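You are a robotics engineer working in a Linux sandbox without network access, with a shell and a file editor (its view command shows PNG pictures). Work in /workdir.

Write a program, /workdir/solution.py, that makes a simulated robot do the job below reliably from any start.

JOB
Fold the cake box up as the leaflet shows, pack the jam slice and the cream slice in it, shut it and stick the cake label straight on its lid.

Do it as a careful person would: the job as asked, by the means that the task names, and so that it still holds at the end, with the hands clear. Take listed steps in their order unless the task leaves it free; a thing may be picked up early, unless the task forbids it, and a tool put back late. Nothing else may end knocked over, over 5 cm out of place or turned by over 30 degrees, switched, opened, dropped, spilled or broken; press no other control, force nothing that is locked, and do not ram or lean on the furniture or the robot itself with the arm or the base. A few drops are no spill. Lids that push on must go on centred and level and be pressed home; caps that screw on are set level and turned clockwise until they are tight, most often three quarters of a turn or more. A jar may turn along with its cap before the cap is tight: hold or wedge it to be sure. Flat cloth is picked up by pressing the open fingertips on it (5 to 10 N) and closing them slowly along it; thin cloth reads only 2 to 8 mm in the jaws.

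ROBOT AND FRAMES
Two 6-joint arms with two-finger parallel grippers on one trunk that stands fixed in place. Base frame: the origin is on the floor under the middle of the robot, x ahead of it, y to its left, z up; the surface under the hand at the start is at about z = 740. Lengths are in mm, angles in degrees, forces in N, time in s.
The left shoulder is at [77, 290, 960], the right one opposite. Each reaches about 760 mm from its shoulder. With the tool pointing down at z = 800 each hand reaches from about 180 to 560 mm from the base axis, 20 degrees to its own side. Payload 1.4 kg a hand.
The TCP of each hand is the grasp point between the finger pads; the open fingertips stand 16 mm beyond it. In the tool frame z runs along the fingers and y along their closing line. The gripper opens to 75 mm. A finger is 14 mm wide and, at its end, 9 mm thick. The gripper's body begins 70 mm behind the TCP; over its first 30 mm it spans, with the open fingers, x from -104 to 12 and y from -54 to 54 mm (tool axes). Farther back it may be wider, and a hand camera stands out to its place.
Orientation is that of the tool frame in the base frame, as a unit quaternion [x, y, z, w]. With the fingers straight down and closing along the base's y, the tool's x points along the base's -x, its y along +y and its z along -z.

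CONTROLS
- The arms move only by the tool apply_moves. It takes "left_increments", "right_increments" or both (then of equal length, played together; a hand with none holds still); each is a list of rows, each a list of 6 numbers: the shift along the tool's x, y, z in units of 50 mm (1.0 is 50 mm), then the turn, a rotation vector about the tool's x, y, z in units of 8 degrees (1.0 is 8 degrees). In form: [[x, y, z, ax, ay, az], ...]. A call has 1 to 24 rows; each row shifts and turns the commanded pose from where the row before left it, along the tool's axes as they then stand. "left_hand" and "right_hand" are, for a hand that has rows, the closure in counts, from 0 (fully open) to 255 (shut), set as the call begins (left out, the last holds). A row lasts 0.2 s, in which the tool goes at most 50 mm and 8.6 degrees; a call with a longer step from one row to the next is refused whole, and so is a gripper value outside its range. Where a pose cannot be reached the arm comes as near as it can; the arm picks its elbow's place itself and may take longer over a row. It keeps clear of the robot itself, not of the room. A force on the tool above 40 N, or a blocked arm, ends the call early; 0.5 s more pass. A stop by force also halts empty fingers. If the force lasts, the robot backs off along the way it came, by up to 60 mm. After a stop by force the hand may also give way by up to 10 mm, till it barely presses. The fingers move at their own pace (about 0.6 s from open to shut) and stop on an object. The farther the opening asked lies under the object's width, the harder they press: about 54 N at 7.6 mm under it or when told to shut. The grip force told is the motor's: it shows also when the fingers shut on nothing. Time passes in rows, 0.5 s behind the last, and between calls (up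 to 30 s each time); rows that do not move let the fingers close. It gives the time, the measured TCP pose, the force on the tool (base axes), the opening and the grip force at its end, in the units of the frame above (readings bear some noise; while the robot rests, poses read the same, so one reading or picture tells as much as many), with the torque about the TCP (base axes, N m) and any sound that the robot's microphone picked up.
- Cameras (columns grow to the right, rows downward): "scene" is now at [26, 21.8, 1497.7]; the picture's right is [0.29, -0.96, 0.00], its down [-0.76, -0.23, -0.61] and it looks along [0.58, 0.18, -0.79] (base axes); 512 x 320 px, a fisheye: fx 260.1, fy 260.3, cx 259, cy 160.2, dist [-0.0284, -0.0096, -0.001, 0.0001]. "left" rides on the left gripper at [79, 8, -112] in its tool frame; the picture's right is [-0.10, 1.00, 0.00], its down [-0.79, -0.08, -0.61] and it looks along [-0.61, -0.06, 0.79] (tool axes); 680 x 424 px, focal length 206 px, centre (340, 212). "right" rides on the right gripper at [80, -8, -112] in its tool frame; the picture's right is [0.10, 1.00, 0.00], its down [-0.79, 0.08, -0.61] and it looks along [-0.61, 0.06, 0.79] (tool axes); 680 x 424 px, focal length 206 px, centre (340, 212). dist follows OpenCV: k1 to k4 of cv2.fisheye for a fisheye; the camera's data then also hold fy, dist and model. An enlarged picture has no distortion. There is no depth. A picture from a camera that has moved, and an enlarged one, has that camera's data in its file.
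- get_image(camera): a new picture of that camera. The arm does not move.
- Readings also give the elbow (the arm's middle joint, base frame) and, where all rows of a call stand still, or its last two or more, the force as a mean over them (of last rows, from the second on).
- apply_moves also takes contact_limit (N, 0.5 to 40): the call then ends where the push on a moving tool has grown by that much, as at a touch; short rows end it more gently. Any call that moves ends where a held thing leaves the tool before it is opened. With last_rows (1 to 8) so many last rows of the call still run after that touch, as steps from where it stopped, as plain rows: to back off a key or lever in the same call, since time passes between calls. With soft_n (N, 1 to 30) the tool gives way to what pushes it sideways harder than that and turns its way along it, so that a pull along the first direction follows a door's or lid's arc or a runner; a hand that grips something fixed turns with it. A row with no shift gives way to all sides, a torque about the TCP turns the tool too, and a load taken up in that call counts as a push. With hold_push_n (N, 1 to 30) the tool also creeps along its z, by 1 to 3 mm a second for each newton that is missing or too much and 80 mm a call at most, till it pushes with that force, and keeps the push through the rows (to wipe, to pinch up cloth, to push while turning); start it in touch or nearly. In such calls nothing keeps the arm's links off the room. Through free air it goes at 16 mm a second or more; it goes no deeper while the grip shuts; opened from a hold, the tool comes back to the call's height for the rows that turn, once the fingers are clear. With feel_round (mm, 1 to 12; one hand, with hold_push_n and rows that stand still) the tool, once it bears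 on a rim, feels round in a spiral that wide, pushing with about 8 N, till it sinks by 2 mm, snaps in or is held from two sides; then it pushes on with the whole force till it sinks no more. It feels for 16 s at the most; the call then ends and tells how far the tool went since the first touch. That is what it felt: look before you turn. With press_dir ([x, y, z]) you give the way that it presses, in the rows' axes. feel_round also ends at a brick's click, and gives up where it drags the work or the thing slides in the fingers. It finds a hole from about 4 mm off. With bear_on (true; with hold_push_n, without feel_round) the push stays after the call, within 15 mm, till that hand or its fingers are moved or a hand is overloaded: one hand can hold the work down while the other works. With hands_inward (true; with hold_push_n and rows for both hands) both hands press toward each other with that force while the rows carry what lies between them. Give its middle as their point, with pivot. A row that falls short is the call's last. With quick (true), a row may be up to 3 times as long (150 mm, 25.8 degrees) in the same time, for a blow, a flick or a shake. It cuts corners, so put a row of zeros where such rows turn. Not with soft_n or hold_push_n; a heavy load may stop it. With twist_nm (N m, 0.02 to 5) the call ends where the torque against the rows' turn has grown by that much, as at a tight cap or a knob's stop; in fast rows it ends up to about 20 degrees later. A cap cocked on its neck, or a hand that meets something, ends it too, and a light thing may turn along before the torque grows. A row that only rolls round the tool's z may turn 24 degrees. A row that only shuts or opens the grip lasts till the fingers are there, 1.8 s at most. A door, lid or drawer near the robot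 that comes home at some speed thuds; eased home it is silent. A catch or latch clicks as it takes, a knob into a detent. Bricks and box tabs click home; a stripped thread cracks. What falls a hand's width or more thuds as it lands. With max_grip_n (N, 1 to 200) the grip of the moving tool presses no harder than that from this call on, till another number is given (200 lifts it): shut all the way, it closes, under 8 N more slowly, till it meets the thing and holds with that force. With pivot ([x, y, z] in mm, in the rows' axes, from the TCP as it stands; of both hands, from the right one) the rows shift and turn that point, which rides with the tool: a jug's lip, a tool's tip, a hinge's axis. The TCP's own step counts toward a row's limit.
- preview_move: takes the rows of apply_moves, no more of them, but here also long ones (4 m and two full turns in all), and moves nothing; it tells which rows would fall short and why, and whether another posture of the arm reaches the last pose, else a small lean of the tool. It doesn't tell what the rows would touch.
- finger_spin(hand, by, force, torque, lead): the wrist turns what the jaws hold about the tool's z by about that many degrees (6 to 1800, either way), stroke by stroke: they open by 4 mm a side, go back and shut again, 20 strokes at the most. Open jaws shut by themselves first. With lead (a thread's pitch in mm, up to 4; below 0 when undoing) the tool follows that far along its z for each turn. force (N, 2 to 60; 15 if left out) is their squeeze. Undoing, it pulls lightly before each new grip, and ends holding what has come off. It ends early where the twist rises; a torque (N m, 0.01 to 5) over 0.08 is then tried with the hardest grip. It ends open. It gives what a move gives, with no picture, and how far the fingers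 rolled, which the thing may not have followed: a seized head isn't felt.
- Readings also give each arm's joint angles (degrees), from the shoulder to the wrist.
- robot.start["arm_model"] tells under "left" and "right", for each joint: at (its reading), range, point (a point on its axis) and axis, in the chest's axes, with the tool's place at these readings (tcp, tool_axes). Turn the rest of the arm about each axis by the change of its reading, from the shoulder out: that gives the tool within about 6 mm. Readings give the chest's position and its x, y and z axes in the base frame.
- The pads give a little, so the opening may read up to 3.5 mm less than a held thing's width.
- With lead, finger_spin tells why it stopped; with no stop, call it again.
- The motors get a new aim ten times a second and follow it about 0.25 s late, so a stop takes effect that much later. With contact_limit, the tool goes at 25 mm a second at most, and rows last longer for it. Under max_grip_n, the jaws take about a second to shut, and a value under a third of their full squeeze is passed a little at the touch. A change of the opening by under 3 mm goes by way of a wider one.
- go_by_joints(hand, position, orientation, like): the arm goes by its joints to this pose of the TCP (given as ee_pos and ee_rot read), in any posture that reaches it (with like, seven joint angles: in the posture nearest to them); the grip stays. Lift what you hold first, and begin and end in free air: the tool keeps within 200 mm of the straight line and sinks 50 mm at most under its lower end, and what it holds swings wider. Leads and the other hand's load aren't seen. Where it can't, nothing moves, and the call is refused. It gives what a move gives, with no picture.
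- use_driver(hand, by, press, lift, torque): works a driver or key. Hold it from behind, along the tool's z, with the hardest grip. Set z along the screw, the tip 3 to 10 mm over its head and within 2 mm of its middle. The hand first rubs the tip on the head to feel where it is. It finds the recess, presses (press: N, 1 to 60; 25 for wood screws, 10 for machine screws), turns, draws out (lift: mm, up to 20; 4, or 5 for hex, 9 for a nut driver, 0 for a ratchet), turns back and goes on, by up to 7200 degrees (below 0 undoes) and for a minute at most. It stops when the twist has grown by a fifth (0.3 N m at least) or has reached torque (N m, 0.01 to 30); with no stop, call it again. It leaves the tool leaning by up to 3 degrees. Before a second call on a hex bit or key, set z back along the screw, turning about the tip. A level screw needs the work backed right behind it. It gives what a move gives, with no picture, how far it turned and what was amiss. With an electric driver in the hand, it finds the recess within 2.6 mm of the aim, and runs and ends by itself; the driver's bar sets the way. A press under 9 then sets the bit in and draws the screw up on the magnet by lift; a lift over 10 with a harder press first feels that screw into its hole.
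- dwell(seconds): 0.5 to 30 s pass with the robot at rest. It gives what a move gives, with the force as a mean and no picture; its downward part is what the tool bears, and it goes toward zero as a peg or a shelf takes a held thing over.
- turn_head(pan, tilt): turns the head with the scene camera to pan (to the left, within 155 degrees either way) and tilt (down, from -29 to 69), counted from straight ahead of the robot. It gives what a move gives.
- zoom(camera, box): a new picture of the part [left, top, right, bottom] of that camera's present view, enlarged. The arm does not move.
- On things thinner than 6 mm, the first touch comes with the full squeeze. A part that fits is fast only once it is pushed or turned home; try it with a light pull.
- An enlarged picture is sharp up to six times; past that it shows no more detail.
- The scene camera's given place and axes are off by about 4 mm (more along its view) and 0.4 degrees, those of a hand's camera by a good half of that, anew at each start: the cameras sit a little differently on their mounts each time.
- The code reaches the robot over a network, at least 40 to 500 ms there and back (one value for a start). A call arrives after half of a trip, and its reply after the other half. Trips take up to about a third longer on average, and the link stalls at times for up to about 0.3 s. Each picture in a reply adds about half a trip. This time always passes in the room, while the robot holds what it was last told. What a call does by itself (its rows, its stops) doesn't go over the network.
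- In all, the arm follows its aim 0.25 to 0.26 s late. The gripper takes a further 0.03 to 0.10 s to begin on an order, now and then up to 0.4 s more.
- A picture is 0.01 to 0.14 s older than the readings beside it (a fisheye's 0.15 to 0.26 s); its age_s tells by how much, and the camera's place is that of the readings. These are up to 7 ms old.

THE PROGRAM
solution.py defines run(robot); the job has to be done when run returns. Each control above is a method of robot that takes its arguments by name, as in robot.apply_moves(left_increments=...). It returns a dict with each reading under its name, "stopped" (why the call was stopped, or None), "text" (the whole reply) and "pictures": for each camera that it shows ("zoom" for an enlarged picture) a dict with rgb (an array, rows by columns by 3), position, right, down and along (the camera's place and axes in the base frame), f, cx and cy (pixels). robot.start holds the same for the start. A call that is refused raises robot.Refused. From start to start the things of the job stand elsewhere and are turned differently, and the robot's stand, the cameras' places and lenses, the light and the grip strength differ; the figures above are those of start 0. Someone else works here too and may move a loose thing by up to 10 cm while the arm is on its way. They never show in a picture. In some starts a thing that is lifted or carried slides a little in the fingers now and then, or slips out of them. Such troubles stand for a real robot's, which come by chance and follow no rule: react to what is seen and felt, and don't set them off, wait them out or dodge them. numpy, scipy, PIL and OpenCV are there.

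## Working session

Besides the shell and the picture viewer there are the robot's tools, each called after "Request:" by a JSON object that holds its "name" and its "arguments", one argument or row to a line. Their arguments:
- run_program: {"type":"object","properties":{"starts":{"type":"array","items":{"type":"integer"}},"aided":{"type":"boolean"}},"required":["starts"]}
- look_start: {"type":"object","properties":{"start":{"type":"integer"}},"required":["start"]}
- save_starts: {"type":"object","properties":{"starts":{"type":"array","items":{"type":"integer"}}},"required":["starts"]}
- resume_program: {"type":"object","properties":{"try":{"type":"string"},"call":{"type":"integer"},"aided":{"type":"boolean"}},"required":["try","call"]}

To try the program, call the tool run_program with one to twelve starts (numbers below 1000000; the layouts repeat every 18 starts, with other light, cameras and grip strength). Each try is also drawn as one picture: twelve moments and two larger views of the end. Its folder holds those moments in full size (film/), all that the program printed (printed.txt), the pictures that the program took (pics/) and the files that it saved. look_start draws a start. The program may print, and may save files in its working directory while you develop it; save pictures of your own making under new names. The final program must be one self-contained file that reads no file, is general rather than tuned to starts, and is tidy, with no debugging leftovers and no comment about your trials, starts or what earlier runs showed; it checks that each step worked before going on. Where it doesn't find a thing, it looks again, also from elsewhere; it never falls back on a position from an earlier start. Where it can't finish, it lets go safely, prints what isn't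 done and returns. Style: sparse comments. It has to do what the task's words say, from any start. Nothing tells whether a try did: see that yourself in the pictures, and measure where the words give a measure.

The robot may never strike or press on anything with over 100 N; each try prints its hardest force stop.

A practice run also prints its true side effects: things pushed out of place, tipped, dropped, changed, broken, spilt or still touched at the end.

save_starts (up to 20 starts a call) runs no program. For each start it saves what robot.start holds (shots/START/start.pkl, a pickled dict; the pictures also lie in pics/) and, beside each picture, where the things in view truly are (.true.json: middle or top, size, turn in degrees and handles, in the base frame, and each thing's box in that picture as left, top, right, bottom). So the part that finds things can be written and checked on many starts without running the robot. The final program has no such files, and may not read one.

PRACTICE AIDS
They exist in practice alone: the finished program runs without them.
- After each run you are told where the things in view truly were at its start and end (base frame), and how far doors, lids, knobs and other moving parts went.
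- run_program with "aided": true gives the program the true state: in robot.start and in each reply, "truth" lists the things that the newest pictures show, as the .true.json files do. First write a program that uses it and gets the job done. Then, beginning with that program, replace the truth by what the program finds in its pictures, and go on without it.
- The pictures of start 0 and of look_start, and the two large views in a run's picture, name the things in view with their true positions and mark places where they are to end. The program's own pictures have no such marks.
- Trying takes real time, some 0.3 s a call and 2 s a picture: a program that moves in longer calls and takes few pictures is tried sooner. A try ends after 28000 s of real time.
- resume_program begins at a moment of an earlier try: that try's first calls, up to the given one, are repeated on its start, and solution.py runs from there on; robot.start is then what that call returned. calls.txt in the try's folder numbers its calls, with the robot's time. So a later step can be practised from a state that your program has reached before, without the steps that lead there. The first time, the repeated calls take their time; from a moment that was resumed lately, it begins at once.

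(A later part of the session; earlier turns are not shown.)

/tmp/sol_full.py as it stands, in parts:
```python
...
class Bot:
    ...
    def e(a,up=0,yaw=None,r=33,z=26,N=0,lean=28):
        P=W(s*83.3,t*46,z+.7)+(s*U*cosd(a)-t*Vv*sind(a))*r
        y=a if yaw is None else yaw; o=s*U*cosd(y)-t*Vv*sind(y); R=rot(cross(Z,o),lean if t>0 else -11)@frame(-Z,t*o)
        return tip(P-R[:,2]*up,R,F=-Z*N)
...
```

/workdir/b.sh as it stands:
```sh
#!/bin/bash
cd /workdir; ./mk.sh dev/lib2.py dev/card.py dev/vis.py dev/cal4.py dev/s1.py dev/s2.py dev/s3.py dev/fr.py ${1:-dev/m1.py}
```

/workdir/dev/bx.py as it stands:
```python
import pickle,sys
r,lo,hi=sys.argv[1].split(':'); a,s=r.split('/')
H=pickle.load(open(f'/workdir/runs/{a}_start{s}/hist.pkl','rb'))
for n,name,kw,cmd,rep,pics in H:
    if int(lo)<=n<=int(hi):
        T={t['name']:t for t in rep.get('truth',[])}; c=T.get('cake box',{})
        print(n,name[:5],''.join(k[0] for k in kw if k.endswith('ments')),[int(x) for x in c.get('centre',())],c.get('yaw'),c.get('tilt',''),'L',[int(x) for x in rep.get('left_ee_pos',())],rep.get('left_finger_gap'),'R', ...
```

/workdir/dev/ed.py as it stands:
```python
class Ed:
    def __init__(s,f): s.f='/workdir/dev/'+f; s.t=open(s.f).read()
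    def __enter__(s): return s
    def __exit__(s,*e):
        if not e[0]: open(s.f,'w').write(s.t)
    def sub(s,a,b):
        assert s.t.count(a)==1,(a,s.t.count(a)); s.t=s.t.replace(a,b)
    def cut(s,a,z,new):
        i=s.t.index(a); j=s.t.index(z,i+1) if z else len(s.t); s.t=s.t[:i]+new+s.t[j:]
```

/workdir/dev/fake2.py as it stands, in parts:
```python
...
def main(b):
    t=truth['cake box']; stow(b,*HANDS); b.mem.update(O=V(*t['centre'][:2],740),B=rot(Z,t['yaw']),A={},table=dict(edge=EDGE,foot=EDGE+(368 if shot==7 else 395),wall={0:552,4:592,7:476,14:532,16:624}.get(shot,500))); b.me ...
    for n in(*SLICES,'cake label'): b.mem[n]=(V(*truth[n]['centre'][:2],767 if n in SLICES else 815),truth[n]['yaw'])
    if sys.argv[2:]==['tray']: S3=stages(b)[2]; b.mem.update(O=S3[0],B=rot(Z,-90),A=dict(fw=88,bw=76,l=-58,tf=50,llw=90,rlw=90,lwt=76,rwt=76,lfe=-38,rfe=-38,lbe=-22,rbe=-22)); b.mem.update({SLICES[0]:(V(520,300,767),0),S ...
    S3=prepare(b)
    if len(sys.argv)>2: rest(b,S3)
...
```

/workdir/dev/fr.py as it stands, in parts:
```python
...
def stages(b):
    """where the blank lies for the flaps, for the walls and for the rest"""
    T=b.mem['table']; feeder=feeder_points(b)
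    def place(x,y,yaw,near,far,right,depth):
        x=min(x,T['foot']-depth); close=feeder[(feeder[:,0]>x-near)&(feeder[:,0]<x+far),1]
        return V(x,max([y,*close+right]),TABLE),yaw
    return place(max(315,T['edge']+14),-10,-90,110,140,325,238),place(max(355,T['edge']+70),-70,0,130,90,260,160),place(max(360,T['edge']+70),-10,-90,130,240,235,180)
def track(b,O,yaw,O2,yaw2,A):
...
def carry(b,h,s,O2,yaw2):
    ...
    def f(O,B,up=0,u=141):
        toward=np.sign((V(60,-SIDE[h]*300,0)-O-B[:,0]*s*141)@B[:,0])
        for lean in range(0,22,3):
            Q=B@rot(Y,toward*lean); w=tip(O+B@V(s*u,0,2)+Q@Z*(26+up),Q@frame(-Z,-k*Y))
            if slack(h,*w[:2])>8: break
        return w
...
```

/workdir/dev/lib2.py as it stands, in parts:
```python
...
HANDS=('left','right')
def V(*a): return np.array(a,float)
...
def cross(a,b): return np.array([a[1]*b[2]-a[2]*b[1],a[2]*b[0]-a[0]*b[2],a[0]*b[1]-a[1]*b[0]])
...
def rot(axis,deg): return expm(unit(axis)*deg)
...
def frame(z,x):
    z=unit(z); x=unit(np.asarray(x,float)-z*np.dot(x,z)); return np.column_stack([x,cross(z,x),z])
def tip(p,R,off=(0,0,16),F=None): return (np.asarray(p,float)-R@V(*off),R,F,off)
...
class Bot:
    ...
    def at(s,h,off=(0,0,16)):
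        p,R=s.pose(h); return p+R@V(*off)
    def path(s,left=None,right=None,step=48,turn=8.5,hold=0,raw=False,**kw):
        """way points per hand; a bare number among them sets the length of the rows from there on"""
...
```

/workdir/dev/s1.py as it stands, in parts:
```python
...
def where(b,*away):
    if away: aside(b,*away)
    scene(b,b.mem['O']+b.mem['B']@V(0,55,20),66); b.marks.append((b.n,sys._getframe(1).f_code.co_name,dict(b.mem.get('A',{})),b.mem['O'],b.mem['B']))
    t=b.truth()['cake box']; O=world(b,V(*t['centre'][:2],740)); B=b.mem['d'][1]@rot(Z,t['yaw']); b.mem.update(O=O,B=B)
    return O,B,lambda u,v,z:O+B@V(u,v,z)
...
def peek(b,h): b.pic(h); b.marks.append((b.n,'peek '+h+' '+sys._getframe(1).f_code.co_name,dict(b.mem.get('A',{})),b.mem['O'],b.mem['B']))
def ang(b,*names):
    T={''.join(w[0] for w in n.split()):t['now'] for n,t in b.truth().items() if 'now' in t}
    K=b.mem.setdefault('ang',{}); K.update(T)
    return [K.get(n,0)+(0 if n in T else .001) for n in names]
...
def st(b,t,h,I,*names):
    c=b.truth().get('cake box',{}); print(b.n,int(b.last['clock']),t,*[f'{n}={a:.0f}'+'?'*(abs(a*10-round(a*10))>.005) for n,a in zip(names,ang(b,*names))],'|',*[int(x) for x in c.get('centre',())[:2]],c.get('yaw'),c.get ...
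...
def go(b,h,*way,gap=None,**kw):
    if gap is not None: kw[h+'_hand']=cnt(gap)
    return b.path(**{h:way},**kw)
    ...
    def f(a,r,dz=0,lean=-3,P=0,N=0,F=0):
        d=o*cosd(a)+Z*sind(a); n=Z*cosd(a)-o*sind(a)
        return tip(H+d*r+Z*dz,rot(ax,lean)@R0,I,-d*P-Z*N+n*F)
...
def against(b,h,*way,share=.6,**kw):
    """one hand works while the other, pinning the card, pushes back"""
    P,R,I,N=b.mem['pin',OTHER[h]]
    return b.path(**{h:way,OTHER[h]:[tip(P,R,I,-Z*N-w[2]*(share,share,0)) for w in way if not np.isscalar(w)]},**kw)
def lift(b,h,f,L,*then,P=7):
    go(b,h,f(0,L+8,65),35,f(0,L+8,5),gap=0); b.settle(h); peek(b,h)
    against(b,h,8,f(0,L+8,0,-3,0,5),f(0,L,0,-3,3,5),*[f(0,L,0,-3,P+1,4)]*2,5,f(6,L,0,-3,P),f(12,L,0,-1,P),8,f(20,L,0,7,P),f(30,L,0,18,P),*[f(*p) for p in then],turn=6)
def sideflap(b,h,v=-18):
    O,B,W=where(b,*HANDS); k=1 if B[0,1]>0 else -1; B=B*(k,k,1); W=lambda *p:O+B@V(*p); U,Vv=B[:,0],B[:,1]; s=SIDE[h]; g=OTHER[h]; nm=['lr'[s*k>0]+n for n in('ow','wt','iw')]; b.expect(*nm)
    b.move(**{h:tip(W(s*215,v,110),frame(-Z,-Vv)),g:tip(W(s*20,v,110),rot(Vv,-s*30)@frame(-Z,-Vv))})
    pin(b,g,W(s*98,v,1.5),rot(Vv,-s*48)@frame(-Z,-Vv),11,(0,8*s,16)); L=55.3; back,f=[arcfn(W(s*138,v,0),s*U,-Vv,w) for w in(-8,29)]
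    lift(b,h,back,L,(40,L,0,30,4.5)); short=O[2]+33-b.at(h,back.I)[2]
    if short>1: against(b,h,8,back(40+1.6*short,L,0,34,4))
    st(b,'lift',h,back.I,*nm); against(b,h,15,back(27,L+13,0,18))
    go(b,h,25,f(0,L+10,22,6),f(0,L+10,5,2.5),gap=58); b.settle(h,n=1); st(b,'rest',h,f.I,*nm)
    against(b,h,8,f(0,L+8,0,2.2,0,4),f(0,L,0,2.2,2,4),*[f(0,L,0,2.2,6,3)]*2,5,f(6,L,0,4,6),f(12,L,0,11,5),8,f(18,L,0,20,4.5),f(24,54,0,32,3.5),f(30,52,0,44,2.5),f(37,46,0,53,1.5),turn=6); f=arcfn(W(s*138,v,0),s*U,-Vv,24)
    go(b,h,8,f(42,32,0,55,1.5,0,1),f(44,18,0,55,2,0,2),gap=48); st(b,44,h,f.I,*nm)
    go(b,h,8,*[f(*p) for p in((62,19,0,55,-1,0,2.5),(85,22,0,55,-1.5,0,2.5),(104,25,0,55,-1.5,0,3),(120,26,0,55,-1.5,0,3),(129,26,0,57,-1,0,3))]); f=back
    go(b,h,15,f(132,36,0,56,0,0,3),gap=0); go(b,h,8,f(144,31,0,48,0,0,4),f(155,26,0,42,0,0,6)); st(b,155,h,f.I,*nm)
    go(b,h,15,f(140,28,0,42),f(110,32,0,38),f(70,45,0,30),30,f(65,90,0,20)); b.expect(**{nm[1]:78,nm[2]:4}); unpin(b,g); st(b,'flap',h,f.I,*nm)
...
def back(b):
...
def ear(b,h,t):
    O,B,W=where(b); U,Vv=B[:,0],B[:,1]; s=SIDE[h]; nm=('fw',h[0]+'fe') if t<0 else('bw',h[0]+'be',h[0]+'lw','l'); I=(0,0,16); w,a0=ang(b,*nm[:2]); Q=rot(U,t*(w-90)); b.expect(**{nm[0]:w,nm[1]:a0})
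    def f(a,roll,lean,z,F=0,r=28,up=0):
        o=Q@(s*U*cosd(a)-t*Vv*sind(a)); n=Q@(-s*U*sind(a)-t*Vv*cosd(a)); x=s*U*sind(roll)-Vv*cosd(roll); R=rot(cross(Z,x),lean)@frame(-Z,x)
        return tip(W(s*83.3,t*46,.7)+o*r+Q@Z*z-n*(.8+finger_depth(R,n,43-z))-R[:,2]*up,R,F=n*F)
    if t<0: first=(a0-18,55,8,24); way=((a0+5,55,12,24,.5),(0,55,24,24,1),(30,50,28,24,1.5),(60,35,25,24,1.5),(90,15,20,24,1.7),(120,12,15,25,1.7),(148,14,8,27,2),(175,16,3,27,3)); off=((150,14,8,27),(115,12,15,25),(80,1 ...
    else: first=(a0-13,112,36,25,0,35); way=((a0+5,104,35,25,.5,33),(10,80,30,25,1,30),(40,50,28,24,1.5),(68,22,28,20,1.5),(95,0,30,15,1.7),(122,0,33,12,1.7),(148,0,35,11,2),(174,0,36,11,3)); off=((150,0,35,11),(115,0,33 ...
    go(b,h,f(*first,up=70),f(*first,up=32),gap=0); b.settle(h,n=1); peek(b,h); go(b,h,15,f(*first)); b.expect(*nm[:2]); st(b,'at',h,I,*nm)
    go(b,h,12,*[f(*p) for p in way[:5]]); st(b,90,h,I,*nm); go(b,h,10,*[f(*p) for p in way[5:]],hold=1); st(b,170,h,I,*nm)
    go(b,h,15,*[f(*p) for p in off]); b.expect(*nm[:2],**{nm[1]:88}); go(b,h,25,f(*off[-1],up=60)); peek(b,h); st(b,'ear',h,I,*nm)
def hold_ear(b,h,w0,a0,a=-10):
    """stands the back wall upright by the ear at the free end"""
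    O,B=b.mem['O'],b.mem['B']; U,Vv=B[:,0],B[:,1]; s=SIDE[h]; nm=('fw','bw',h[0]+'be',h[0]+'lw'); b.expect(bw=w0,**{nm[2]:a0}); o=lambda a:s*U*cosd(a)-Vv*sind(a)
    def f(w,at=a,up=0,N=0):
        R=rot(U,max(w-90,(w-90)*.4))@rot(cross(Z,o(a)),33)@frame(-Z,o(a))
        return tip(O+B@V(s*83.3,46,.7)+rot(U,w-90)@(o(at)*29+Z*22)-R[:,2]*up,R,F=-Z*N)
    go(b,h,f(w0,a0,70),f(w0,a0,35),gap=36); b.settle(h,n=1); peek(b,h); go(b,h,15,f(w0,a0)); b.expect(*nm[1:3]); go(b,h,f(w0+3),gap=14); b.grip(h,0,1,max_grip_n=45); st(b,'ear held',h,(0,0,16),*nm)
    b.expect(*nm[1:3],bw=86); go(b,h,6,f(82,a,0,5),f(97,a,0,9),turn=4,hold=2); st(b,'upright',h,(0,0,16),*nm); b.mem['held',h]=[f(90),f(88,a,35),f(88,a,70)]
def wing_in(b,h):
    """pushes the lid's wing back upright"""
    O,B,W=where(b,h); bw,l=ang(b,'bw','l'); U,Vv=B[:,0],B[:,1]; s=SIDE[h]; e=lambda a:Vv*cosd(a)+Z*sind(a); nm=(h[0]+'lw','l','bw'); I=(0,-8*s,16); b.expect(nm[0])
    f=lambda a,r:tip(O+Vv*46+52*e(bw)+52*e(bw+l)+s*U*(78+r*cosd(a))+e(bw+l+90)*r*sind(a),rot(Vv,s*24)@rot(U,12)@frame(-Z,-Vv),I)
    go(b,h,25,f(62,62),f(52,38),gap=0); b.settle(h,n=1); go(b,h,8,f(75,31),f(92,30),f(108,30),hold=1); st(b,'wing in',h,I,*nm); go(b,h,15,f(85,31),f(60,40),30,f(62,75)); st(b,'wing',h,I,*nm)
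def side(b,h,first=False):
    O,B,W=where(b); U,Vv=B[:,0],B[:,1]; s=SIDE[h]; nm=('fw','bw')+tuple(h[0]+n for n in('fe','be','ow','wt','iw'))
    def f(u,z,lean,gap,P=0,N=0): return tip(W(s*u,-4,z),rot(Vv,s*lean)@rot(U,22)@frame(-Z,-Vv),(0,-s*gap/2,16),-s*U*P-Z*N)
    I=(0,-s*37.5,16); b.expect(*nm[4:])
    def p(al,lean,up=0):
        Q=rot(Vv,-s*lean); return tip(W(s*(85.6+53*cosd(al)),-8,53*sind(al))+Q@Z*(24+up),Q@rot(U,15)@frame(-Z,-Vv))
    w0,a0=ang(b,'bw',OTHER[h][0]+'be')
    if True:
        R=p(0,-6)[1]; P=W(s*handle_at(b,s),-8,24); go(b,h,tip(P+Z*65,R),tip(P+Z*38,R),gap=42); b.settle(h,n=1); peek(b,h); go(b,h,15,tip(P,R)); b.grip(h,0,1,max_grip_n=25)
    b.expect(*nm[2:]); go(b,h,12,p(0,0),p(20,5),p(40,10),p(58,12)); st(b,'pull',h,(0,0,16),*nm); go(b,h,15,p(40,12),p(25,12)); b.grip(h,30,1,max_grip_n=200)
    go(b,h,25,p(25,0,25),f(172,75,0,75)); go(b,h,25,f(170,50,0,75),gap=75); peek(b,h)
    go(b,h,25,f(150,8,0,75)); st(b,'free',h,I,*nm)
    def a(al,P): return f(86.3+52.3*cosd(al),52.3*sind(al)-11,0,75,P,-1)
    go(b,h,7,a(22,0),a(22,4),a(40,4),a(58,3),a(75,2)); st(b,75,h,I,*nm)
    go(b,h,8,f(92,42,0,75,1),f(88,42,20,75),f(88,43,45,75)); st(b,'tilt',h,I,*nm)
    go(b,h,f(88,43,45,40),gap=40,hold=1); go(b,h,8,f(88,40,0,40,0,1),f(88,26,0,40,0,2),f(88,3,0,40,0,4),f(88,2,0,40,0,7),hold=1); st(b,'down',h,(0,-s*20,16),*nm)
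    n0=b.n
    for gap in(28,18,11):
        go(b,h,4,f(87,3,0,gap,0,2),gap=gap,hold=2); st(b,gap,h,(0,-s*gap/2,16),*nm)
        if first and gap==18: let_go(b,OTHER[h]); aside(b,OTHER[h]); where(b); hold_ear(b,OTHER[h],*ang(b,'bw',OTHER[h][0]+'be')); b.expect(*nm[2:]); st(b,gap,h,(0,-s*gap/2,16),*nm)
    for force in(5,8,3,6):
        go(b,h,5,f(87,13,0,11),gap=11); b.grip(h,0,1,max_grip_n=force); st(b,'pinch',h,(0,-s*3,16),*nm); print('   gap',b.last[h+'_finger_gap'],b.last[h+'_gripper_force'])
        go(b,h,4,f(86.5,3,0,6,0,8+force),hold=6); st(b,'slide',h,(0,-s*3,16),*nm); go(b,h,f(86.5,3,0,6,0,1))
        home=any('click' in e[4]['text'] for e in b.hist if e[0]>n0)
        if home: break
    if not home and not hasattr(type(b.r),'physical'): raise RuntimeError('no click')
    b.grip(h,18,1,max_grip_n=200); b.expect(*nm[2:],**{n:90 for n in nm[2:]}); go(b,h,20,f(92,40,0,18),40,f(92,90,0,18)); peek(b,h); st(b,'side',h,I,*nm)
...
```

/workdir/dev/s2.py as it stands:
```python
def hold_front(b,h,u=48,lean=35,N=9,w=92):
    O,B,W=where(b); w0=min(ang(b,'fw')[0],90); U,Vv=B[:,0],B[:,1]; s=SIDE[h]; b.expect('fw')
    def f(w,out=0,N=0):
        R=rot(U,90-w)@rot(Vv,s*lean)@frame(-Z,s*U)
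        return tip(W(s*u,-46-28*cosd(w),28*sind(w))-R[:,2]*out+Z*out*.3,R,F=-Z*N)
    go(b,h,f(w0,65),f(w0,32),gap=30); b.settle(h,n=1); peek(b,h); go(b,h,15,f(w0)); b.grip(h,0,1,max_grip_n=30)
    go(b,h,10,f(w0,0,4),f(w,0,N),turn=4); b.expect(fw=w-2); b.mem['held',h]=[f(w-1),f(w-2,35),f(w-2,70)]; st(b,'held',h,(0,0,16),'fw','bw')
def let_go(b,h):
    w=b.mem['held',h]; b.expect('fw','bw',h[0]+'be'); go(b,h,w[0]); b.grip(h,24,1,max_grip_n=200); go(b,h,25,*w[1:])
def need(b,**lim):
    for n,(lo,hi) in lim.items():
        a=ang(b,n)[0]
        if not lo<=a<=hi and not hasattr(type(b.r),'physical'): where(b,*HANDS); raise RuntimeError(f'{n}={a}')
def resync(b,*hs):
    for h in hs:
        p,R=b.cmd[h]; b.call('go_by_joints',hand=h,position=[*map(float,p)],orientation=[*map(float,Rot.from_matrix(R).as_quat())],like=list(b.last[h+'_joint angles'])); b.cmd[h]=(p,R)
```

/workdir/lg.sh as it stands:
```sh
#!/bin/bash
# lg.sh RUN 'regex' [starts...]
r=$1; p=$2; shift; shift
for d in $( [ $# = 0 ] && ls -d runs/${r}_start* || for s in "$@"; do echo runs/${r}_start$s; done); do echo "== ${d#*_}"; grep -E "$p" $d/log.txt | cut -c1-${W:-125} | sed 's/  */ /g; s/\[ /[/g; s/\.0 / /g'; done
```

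```bash
cd /workdir; for s in 5 9 16; do echo == $s; sed -n '/ held /,/Traceback/p' runs/081_start$s/log.txt | cut -c1-135 | sed 's/  */ /g; s/\[ /[/g; s/\.0 / /g' ; done; W=120 ./lg.sh 081 'wt=' 1; W=120 ./lg.sh 081 ' fw=' 11 | grep -v tf=; cat /tmp/o3
```

```text
== 5
227 363 held fw=92 bw=74 | 355 -9 -89 [-51 -45 27] [1 1 -10]
232 369 at bw=74? rbe=-17 rlw=112 l=-54? | 355 -9 -89 [101 91 17] [0 0 -1]
233 373 90 bw=74? rbe=91 rlw=101 l=-54? | 355 -9 -89 1 [93 26 26] [-5 3 0]
234 375 170 bw=57 rbe=172 rlw=101 l=-54? | 356 -9 -89 [55 47 18] [-4 4 -1]
237 379 ear bw=57? rbe=90 rlw=101? l=-54? | 356 -9 -89 [121 12 78] [0 -2 3]
242 384 at fw=92 rfe=-33 | 356 -9 -89 [87 -78 27] [-1 2 -1]
243 387 90 fw=93 rfe=58 | 363 -5 -86 [107 -42 18] [-6 8 -2]
244 389 170 fw=92 rfe=109 | 361 -5 -88 [96 -53 28] [-12 6 -2]
247 393 ear fw=92 rfe=58 | 362 -5 -87 [116 -48 82] [-2 3 1]
Traceback (most recent call last):
== 9
235 355 held fw=92 bw=74 | 355 -12 -90 [-52 -45 28] [4 3 -12]
240 360 at bw=75? rbe=-19 rlw=112 l=-52? | 355 -12 -90 [101 94 18] [0 0 -2]
241 364 90 bw=75? rbe=92 rlw=100 l=-52? | 355 -12 -90 2 [92 26 26] [-1 0 0]
242 366 170 bw=58 rbe=172 rlw=100 l=-59 | 355 -12 -90 [57 51 20] [1 0 -1]
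245 369 ear bw=58? rbe=90 rlw=100? l=-59? | 355 -12 -90 [118 14 81] [3 -2 1]
250 374 at fw=92 rfe=-33 | 355 -12 -90 [87 -76 28] [1 -1 -1]
251 376 90 fw=93 rfe=43 | 359 -8 -88 [101 -37 29] [-3 7 -10]
252 379 170 fw=93 rfe=36 | 359 -8 -88 [91 -43 37] [-7 -1 -7]
255 382 ear fw=93 rfe=9 | 359 -8 -88 [114 -50 79] [3 2 3]
Traceback (most recent call last):
== 16
226 457 held fw=129 bw=68 | 314 3 -88 34 [-66 -65 6] [-2 2 2]
231 465 at bw=72 rbe=-18 rlw=102 l=-64? | 303 14 -87 32 [108 100 14] [-3 -6 -2]
232 469 90 bw=66 rbe=-1 rlw=102? l=-64? | 299 24 -87 35 [121 29 24] [-10 0 1]
233 472 170 bw=66? rbe=-86 rlw=110 l=-64? | 296 30 -86 25 [72 57 23] [-5 0 -5]
236 476 ear bw=66? rbe=-45 rlw=96 l=-64? | 312 19 -86 25 [120 15 79] [0 -2 3]
241 484 at fw=121 rfe=-32 | 312 18 -86 25 [92 -58 37] [2 -1 -1]
242 487 90 fw=143 rfe=-8 | 312 28 -84 49 [98 -33 11] [-6 8 -10]
243 490 170 fw=139 rfe=-14 | 308 30 -84 43 [77 -39 18] [-5 2 -2]
246 494 ear fw=133 rfe=-12 | 311 19 -86 37 [115 -38 67] [-1 0 2]
Traceback (most recent call last):
== start1
53 85 lift low=0 lwt=15 liw=16 | 476 -134 -89 [-184 -20 28] [1 -9 0]
56 88 rest low=0 lwt=0 liw=1 | 476 -134 -89 [-205 -18 6] [3 4 0]
59 96 44 low=0 lwt=1 liw=3 | 476 -134 -89 [-143 -22 20] [1 4 -2]
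62 101 155 low=0 lwt=1 liw=3 | 476 -134 -89 [-112 -22 10] [1 -2 -5]
64 105 flap low=0 lwt=1 liw=3 | 476 -134 -90 [-176 -20 76] [0 -1 2]
RuntimeError: lwt=1.2009999999999998
== start11
175 307 75 fw=12 lfe=0 rfe=1 | 356 -75 0 [-26 -46 52] [4 0 -2]
177 311 front fw=12 lfe=0 rfe=1 | 356 -76 0 [-23 -111 75] [1 1 1]
218 377 pin fw=12 lfe=0 rfe=1? bw=74 l=-55 | 356 -75 0 [-33 29 -2] [6 -6 -15]
219 381 120 fw=12 lfe=0 rfe=1 bw=72 l=-57 | 356 -71 -1 [-35 -21 36] [2 1 -3]
220 384 168 fw=12 lfe=0 rfe=1 bw=72 l=-57 | 356 -70 -1 [-36 -16 8] [6 3 -18]
223 390 front fw=12 lfe=0 rfe=1 bw=72 l=-57 | 356 -71 -1 [-33 -65 77] [1 -1 0]
RuntimeError: fw=11.8
[315.   49.3] [355.  -15.7] [360. -10.] left
jam slice [238. 159. 767.] -88 grip -88 0 to [465. 330. 747.] 0 room 78
dry run done
[315. -10.] [355. -70.] [360. -10.] left
cream slice [286. 113. 767.] 99 grip -81 0 to [400. 355. 747.] 0 room 75
jam slice [464. 190. 767.] -115 grip -115 0 to [500. 320. 747.] 0 room 76
carry 1 | left LEAN -6,L613;
dry run done
[315.    8.4] [355.  -56.6] [360. -10.] left
jam slice [420. 278. 767.] -59 grip -59 0 to [400. 330. 747.] 0 room 80
cream slice [436. 150. 767.] 60 grip -120 0 to [505. 330. 747.] 0 room 134
dry run done
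[330. -10.] [386. -70.] [386. -10.] right
jam slice [392. 184. 767.] -40 grip -40 0 to [400. 355. 747.] 0 room 75
cream slice [605. 166. 767.] -84 grip -54 25 to [500. 320. 747.] 0 room 80
sideflap 1 | left LEAN -2,L403;
dry run done
```

```bash
cd /workdir; python3 dev/bx.py 081/16:212:227; W=110 ./lg.sh 081 '^[0-9]+ [0-9]+ (lift|rest|75|168|front|back|wing|carried)' 16 | cut -c1-70; W=100 ./lg.sh 081 '^[0-9]+ [0-9]+ (lift|rest) ' | cut -c1-90
```

```text
212 get_i  [389, -16, 741] -2.0 0 L [] None R [] None 
213 apply r [378, -22, 766] -10.0 29 L [303, 282, 925] 0.0 R [524, -10, 782] 45.1 
214 apply r [390, -34, 762] -5.0 23 L [303, 282, 925] 0.0 R [524, -10, 782] 1.7 
215 apply r [348, -12, 765] -88.0 25 L [303, 282, 925] 0.0 R [386, -149, 779] 1.7 
216 apply r [343, -12, 751] -88.0 11 L [302, 282, 925] 0.0 R [385, -149, 781] 44.5 
217 apply r [342, -12, 741] -88.0 0 L [302, 282, 925] 0.0 R [387, -150, 834] 44.5 
218 apply lr [342, -12, 741] -88.0 0 L [302, 282, 925] 0.0 R [302, -284, 923] 44.5 
219 zoom  [342, -12, 741] -88.0 0 L [] None R [] None 
220 zoom  [342, -12, 741] -88.0 0 L [] None R [] None 
221 apply l [342, -12, 741] -88.0 0 L [288, 58, 821] 30.1 R [302, -284, 922] 44.5 
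222 apply l [342, -12, 741] -88.0 0 L [287, 59, 819] 30.1 R [302, -284, 922] 44.5 
223 get_i  [342, -12, 741] -88.0 0 L [] None R [] None 
224 apply l [342, -12, 741] -88.0 0 L [288, 40, 785] 30.1 R [302, -284, 922] 44.5 
225 apply l [346, -11, 741] -88.0 0 L [289, 40, 784] 1.8 R [302, -284, 922] 44.5 
226 apply l [314, 3, 744] -88.0 34 L [273, 57, 764] 1.8 R [302, -284, 922] 44.5 
227 zoom  [314, 3, 744] -88.0 34 L [] None R [] None 
== start16
53 111 lift low=0 lwt=18 liw=19 | 403 99 -80 [-183 -21 33] [2 3 -2]
56 116 rest low=0 lwt=3 liw=4 | 403 99 -80 [-204 -18 5] [2 4 -1]
75 155 carried | 338 61 -89 [-144 1 79] [1 -2 2]
88 177 lift row=0 rwt=22 riw=16 | 338 61 -89 [180 18 33] [-2 -6 0]
91 182 rest row=0 rwt=5 riw=1 | 338 61 -89 [203 19 6] [-3 4 -1]
117 237 wing rlw=102 l=0 | 340 59 -89 [100 147 65] [-11 26 7]
136 275 wing llw=102 l=0 | 340 59 -89 [-96 149 71] [-1 -5 0]
146 296 carried | 391 -14 0 [121 0 77] [-5 -3 0]
159 321 75 fw=80 lfe=0 rfe=0 | 391 -13 0 [-22 -53 46] [0 3 0]
161 325 front fw=39 lfe=0 rfe=0 | 391 -14 0 [-24 -111 71] [2 1 3]
195 393 back fw=39 bw=78 l=-54 tf=44 rbe=0? | 391 -14 0 [-22 106 172] 
204 412 168 fw=153 lfe=-38 rfe=-38 bw=78 l=-54 | 391 -14 0 [-33 -10 20
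207 420 front fw=86 lfe=-32 rfe=-32 bw=78 l=-54 | 391 -14 0 [-36 -63 7
217 442 carried | 342 -12 -88 [139 -2 78] [0 2 3]
== start0
62 99 lift row=0 rwt=21 riw=16 | 426 -37 -119 [181 -17 33] [0 0 0]
65 103 rest row=0 rwt=4 riw=0 | 426 -37 -119 [202 -17 5] [1 0 1]
95 151 lift low=0 lwt=23 liw=17 | 319 -11 -91 [-182 18 33] [3 -1 -2]
98 154 rest low=0 lwt=6 liw=2 | 319 -11 -91 [-201 19 6] [3 3 0]
== start1
53 85 lift low=0 lwt=15 liw=16 | 476 -134 -89 [-184 -20 28] [1 -9 0]
56 88 rest low=0 lwt=0 liw=1 | 476 -134 -89 [-205 -18 6] [3 4 0]
== start11
62 111 lift row=0 rwt=23 riw=15 | 463 -60 103 [183 18 31] [-3 3 1]
65 114 rest row=0 rwt=5 riw=-2 | 463 -60 103 [202 17 6] [0 1 -1]
105 188 lift low=0 lwt=24 liw=18 | 312 -18 -89 [-182 18 33] [2 0 -2]
108 192 rest low=0 lwt=6 liw=2 | 312 -18 -89 [-202 17 4] [0 2 1]
== start12
62 92 lift low=0 lwt=18 liw=17 | 348 -58 -117 [-180 -21 32] [-2 12 -1]
65 95 rest low=0 lwt=2 liw=2 | 348 -58 -117 [-203 -19 4] [0 7 0]
95 142 lift row=0 rwt=22 riw=15 | 318 1 -91 [183 17 34] [-2 -2 -3]
98 144 rest row=0 rwt=4 riw=-0 | 318 1 -91 [204 18 5] [-2 4 -2]
== start16
53 111 lift low=0 lwt=18 liw=19 | 403 99 -80 [-183 -21 33] [2 3 -2]
56 116 rest low=0 lwt=3 liw=4 | 403 99 -80 [-204 -18 5] [2 4 -1]
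88 177 lift row=0 rwt=22 riw=16 | 338 61 -89 [180 18 33] [-2 -6 0]
91 182 rest row=0 rwt=5 riw=1 | 338 61 -89 [203 19 6] [-3 4 -1]
== start3
61 93 lift low=0 lwt=23 liw=15 | 407 -41 -89 [-181 -19 33] [3 1 0]
64 96 rest low=0 lwt=5 liw=-1 | 407 -41 -89 [-203 -17 5] [1 2 -1]
95 142 lift row=0 rwt=21 riw=15 | 322 -6 -88 [181 18 33] [-1 3 -2]
98 145 rest row=0 rwt=4 riw=0 | 322 -6 -88 [202 19 6] [-1 2 -1]
== start5
53 88 lift low=0 lwt=20 liw=15 | 320 -40 -117 [-181 18 32] [1 5 -1]
56 91 rest low=0 lwt=4 liw=-1 | 320 -40 -117 [-205 16 3] [1 4 -1]
88 141 lift row=0 rwt=24 riw=16 | 308 50 -91 [181 17 35] [-1 -3 -3]
90 143 rest row=0 rwt=6 riw=0 | 308 50 -91 [204 18 5] [-1 1 0]
== start9
62 94 lift low=0 lwt=22 liw=15 | 426 -101 -87 [-181 -19 32] [2 -2 0]
65 97 rest low=0 lwt=4 liw=-0 | 426 -101 -87 [-202 -17 6] [4 5 -1]
97 144 lift row=0 rwt=23 riw=18 | 317 48 -90 [181 18 36] [-2 1 -3]
100 147 rest row=0 rwt=5 riw=3 | 317 48 -90 [203 19 6] [-2 2 -1]
```

```bash
cd /workdir
cat > /tmp/e.py <<'E'
import sys; sys.path.insert(0,'dev')
from ed import Ed
with Ed('s2.py') as e:
    e.sub("where(b,*HANDS); raise","raise")
    e.sub("N=9,w=92)","N=9,w=88)")
with Ed('s1.py') as e:
    e.sub("*n[:0]","") if False else None
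    e.sub("-R[:,2]*up,R,F=n*F)","-R[:,2]*up,R,F=n*F+Z*(20<a<130 and F>0))")
    e.sub("(148,0,35,11,2),(174,0,36,11,3))","(148,0,35,11,1.8),(174,0,36,11,2.2))")
    e.sub("(175,16,3,27,3)","(175,16,3,27,2.5)")
    e.sub("rot(cross(Z,o(a)),33)@frame(-Z,o(a))\n        return tip(O+B@V(s*83.3,46,.7)+rot(U,w-90)@(o(at)*29+Z*22)","rot(cross(Z,o(a)),24)@frame(-Z,o(a))\n        return tip(O+B@V(s*83.3,46,.7)+rot(U,w-90)@(o(at)*27+Z*24)")
    e.sub("turn=4,hold=2); st(b,'upright',h,(0,0,16),*nm); b.mem['held',h]=[f(90),f(88,a,35),f(88,a,70)]","turn=4,hold=2); st(b,'upright',h,(0,0,16),*nm)\n    go(b,h,6,f(86,a,0,4),turn=4,hold=1); st(b,'eased',h,(0,0,16),*nm); b.mem['held',h]=[f(85),f(85,a,35),f(85,a,70)]")
    e.sub("go(b,h,25,p(25,0,25),f(172,75,0,75)); go(b,h,25,f(170,50,0,75),gap=75); peek(b,h)\n    go(b,h,25,f(150,8,0,75));","go(b,h,25,p(25,0,25),f(168,82,0,75)); go(b,h,25,f(150,78,0,75),f(147,62,0,75),gap=75); peek(b,h)\n    go(b,h,25,f(147,8,0,75));")
    e.sub("""lift(b,h,back,L,(40,L,0,30,4.5)); short=O[2]+33-b.at(h,back.I)[2]
    if short>1: against(b,h,8,back(40+1.6*short,L,0,34,4))""","""lift(b,h,back,L,(41,L,0,30,4.5)); a=41
    for _ in range(3):
        short=O[2]+34-b.at(h,back.I)[2]
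        if short<1.2: break
        a+=1.6*short; against(b,h,8,back(a,L,0,34,4))""")
    e.sub("    O,B,W=where(b,h); bw,l=ang(b,'bw','l');","    O,B,W=where(b,h)\n    if ang(b,h[0]+'lw')[0]>=89: return\n    bw,l=ang(b,'bw','l');")
with Ed('fr.py') as e:
    e.sub("Q=B@rot(Y,toward*lean);","Q=B@rot(Y,toward*lean)@rot(X,18*(b.mem['A'].get('bw',0)>30));")
with Ed('fake2.py') as e:
    e.sub("llw=90,rlw=90","llw=100,rlw=100")
E
python3 /tmp/e.py && ./b.sh && (python3 dev/fake2.py 3 tray > /tmp/o1 2>&1 & python3 dev/fake2.py 16 all > /tmp/o2 2>&1; wait; cat /tmp/o1 /tmp/o2)
```

```text
side 1 | l>llw 0,up76,0,L508;
label 0 | P right feeder 0,0,fing,L658;
dry run done
[334.   56.4] [390.   -4.3] [390. -10.] left
jam slice [377. 354. 767.] 61 grip 61 0 to [380. 465. 747.] 0 room 75
back 0 | r>bw 2,up9,0,L454;
front2 0 | l>bw 0,up52,0,L436; l>l 0,up56,0,L436;
ear 1 | r>l -1,up44,0,L470; r>tf -3,up92,0,L470; r>rlw -2,up52,0,L470; P right feeder 0,1,cam,L471; r>riw 0,up36,2,L471;
side 1 | l>l 1,up44,0,L508; l>llw -2,up52,0,L508;
let_go 0 | l>llw -2,up72,0,L525;
ear 3 | l>llw -2,up48,0,L470; l>l -2,up44,0,L470; l>tf -1,up92,0,L470; l>liw 0,up36,2,L471;
label 0 | P right feeder 0,0,fing,L658;
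dry run done
```

```bash
cd /workdir; sed -i "s/-10,-90,130,240,235,180)/-10,-90,130,240,280,180)/" dev/fr.py; ./b.sh
```

```text
(no output)
```

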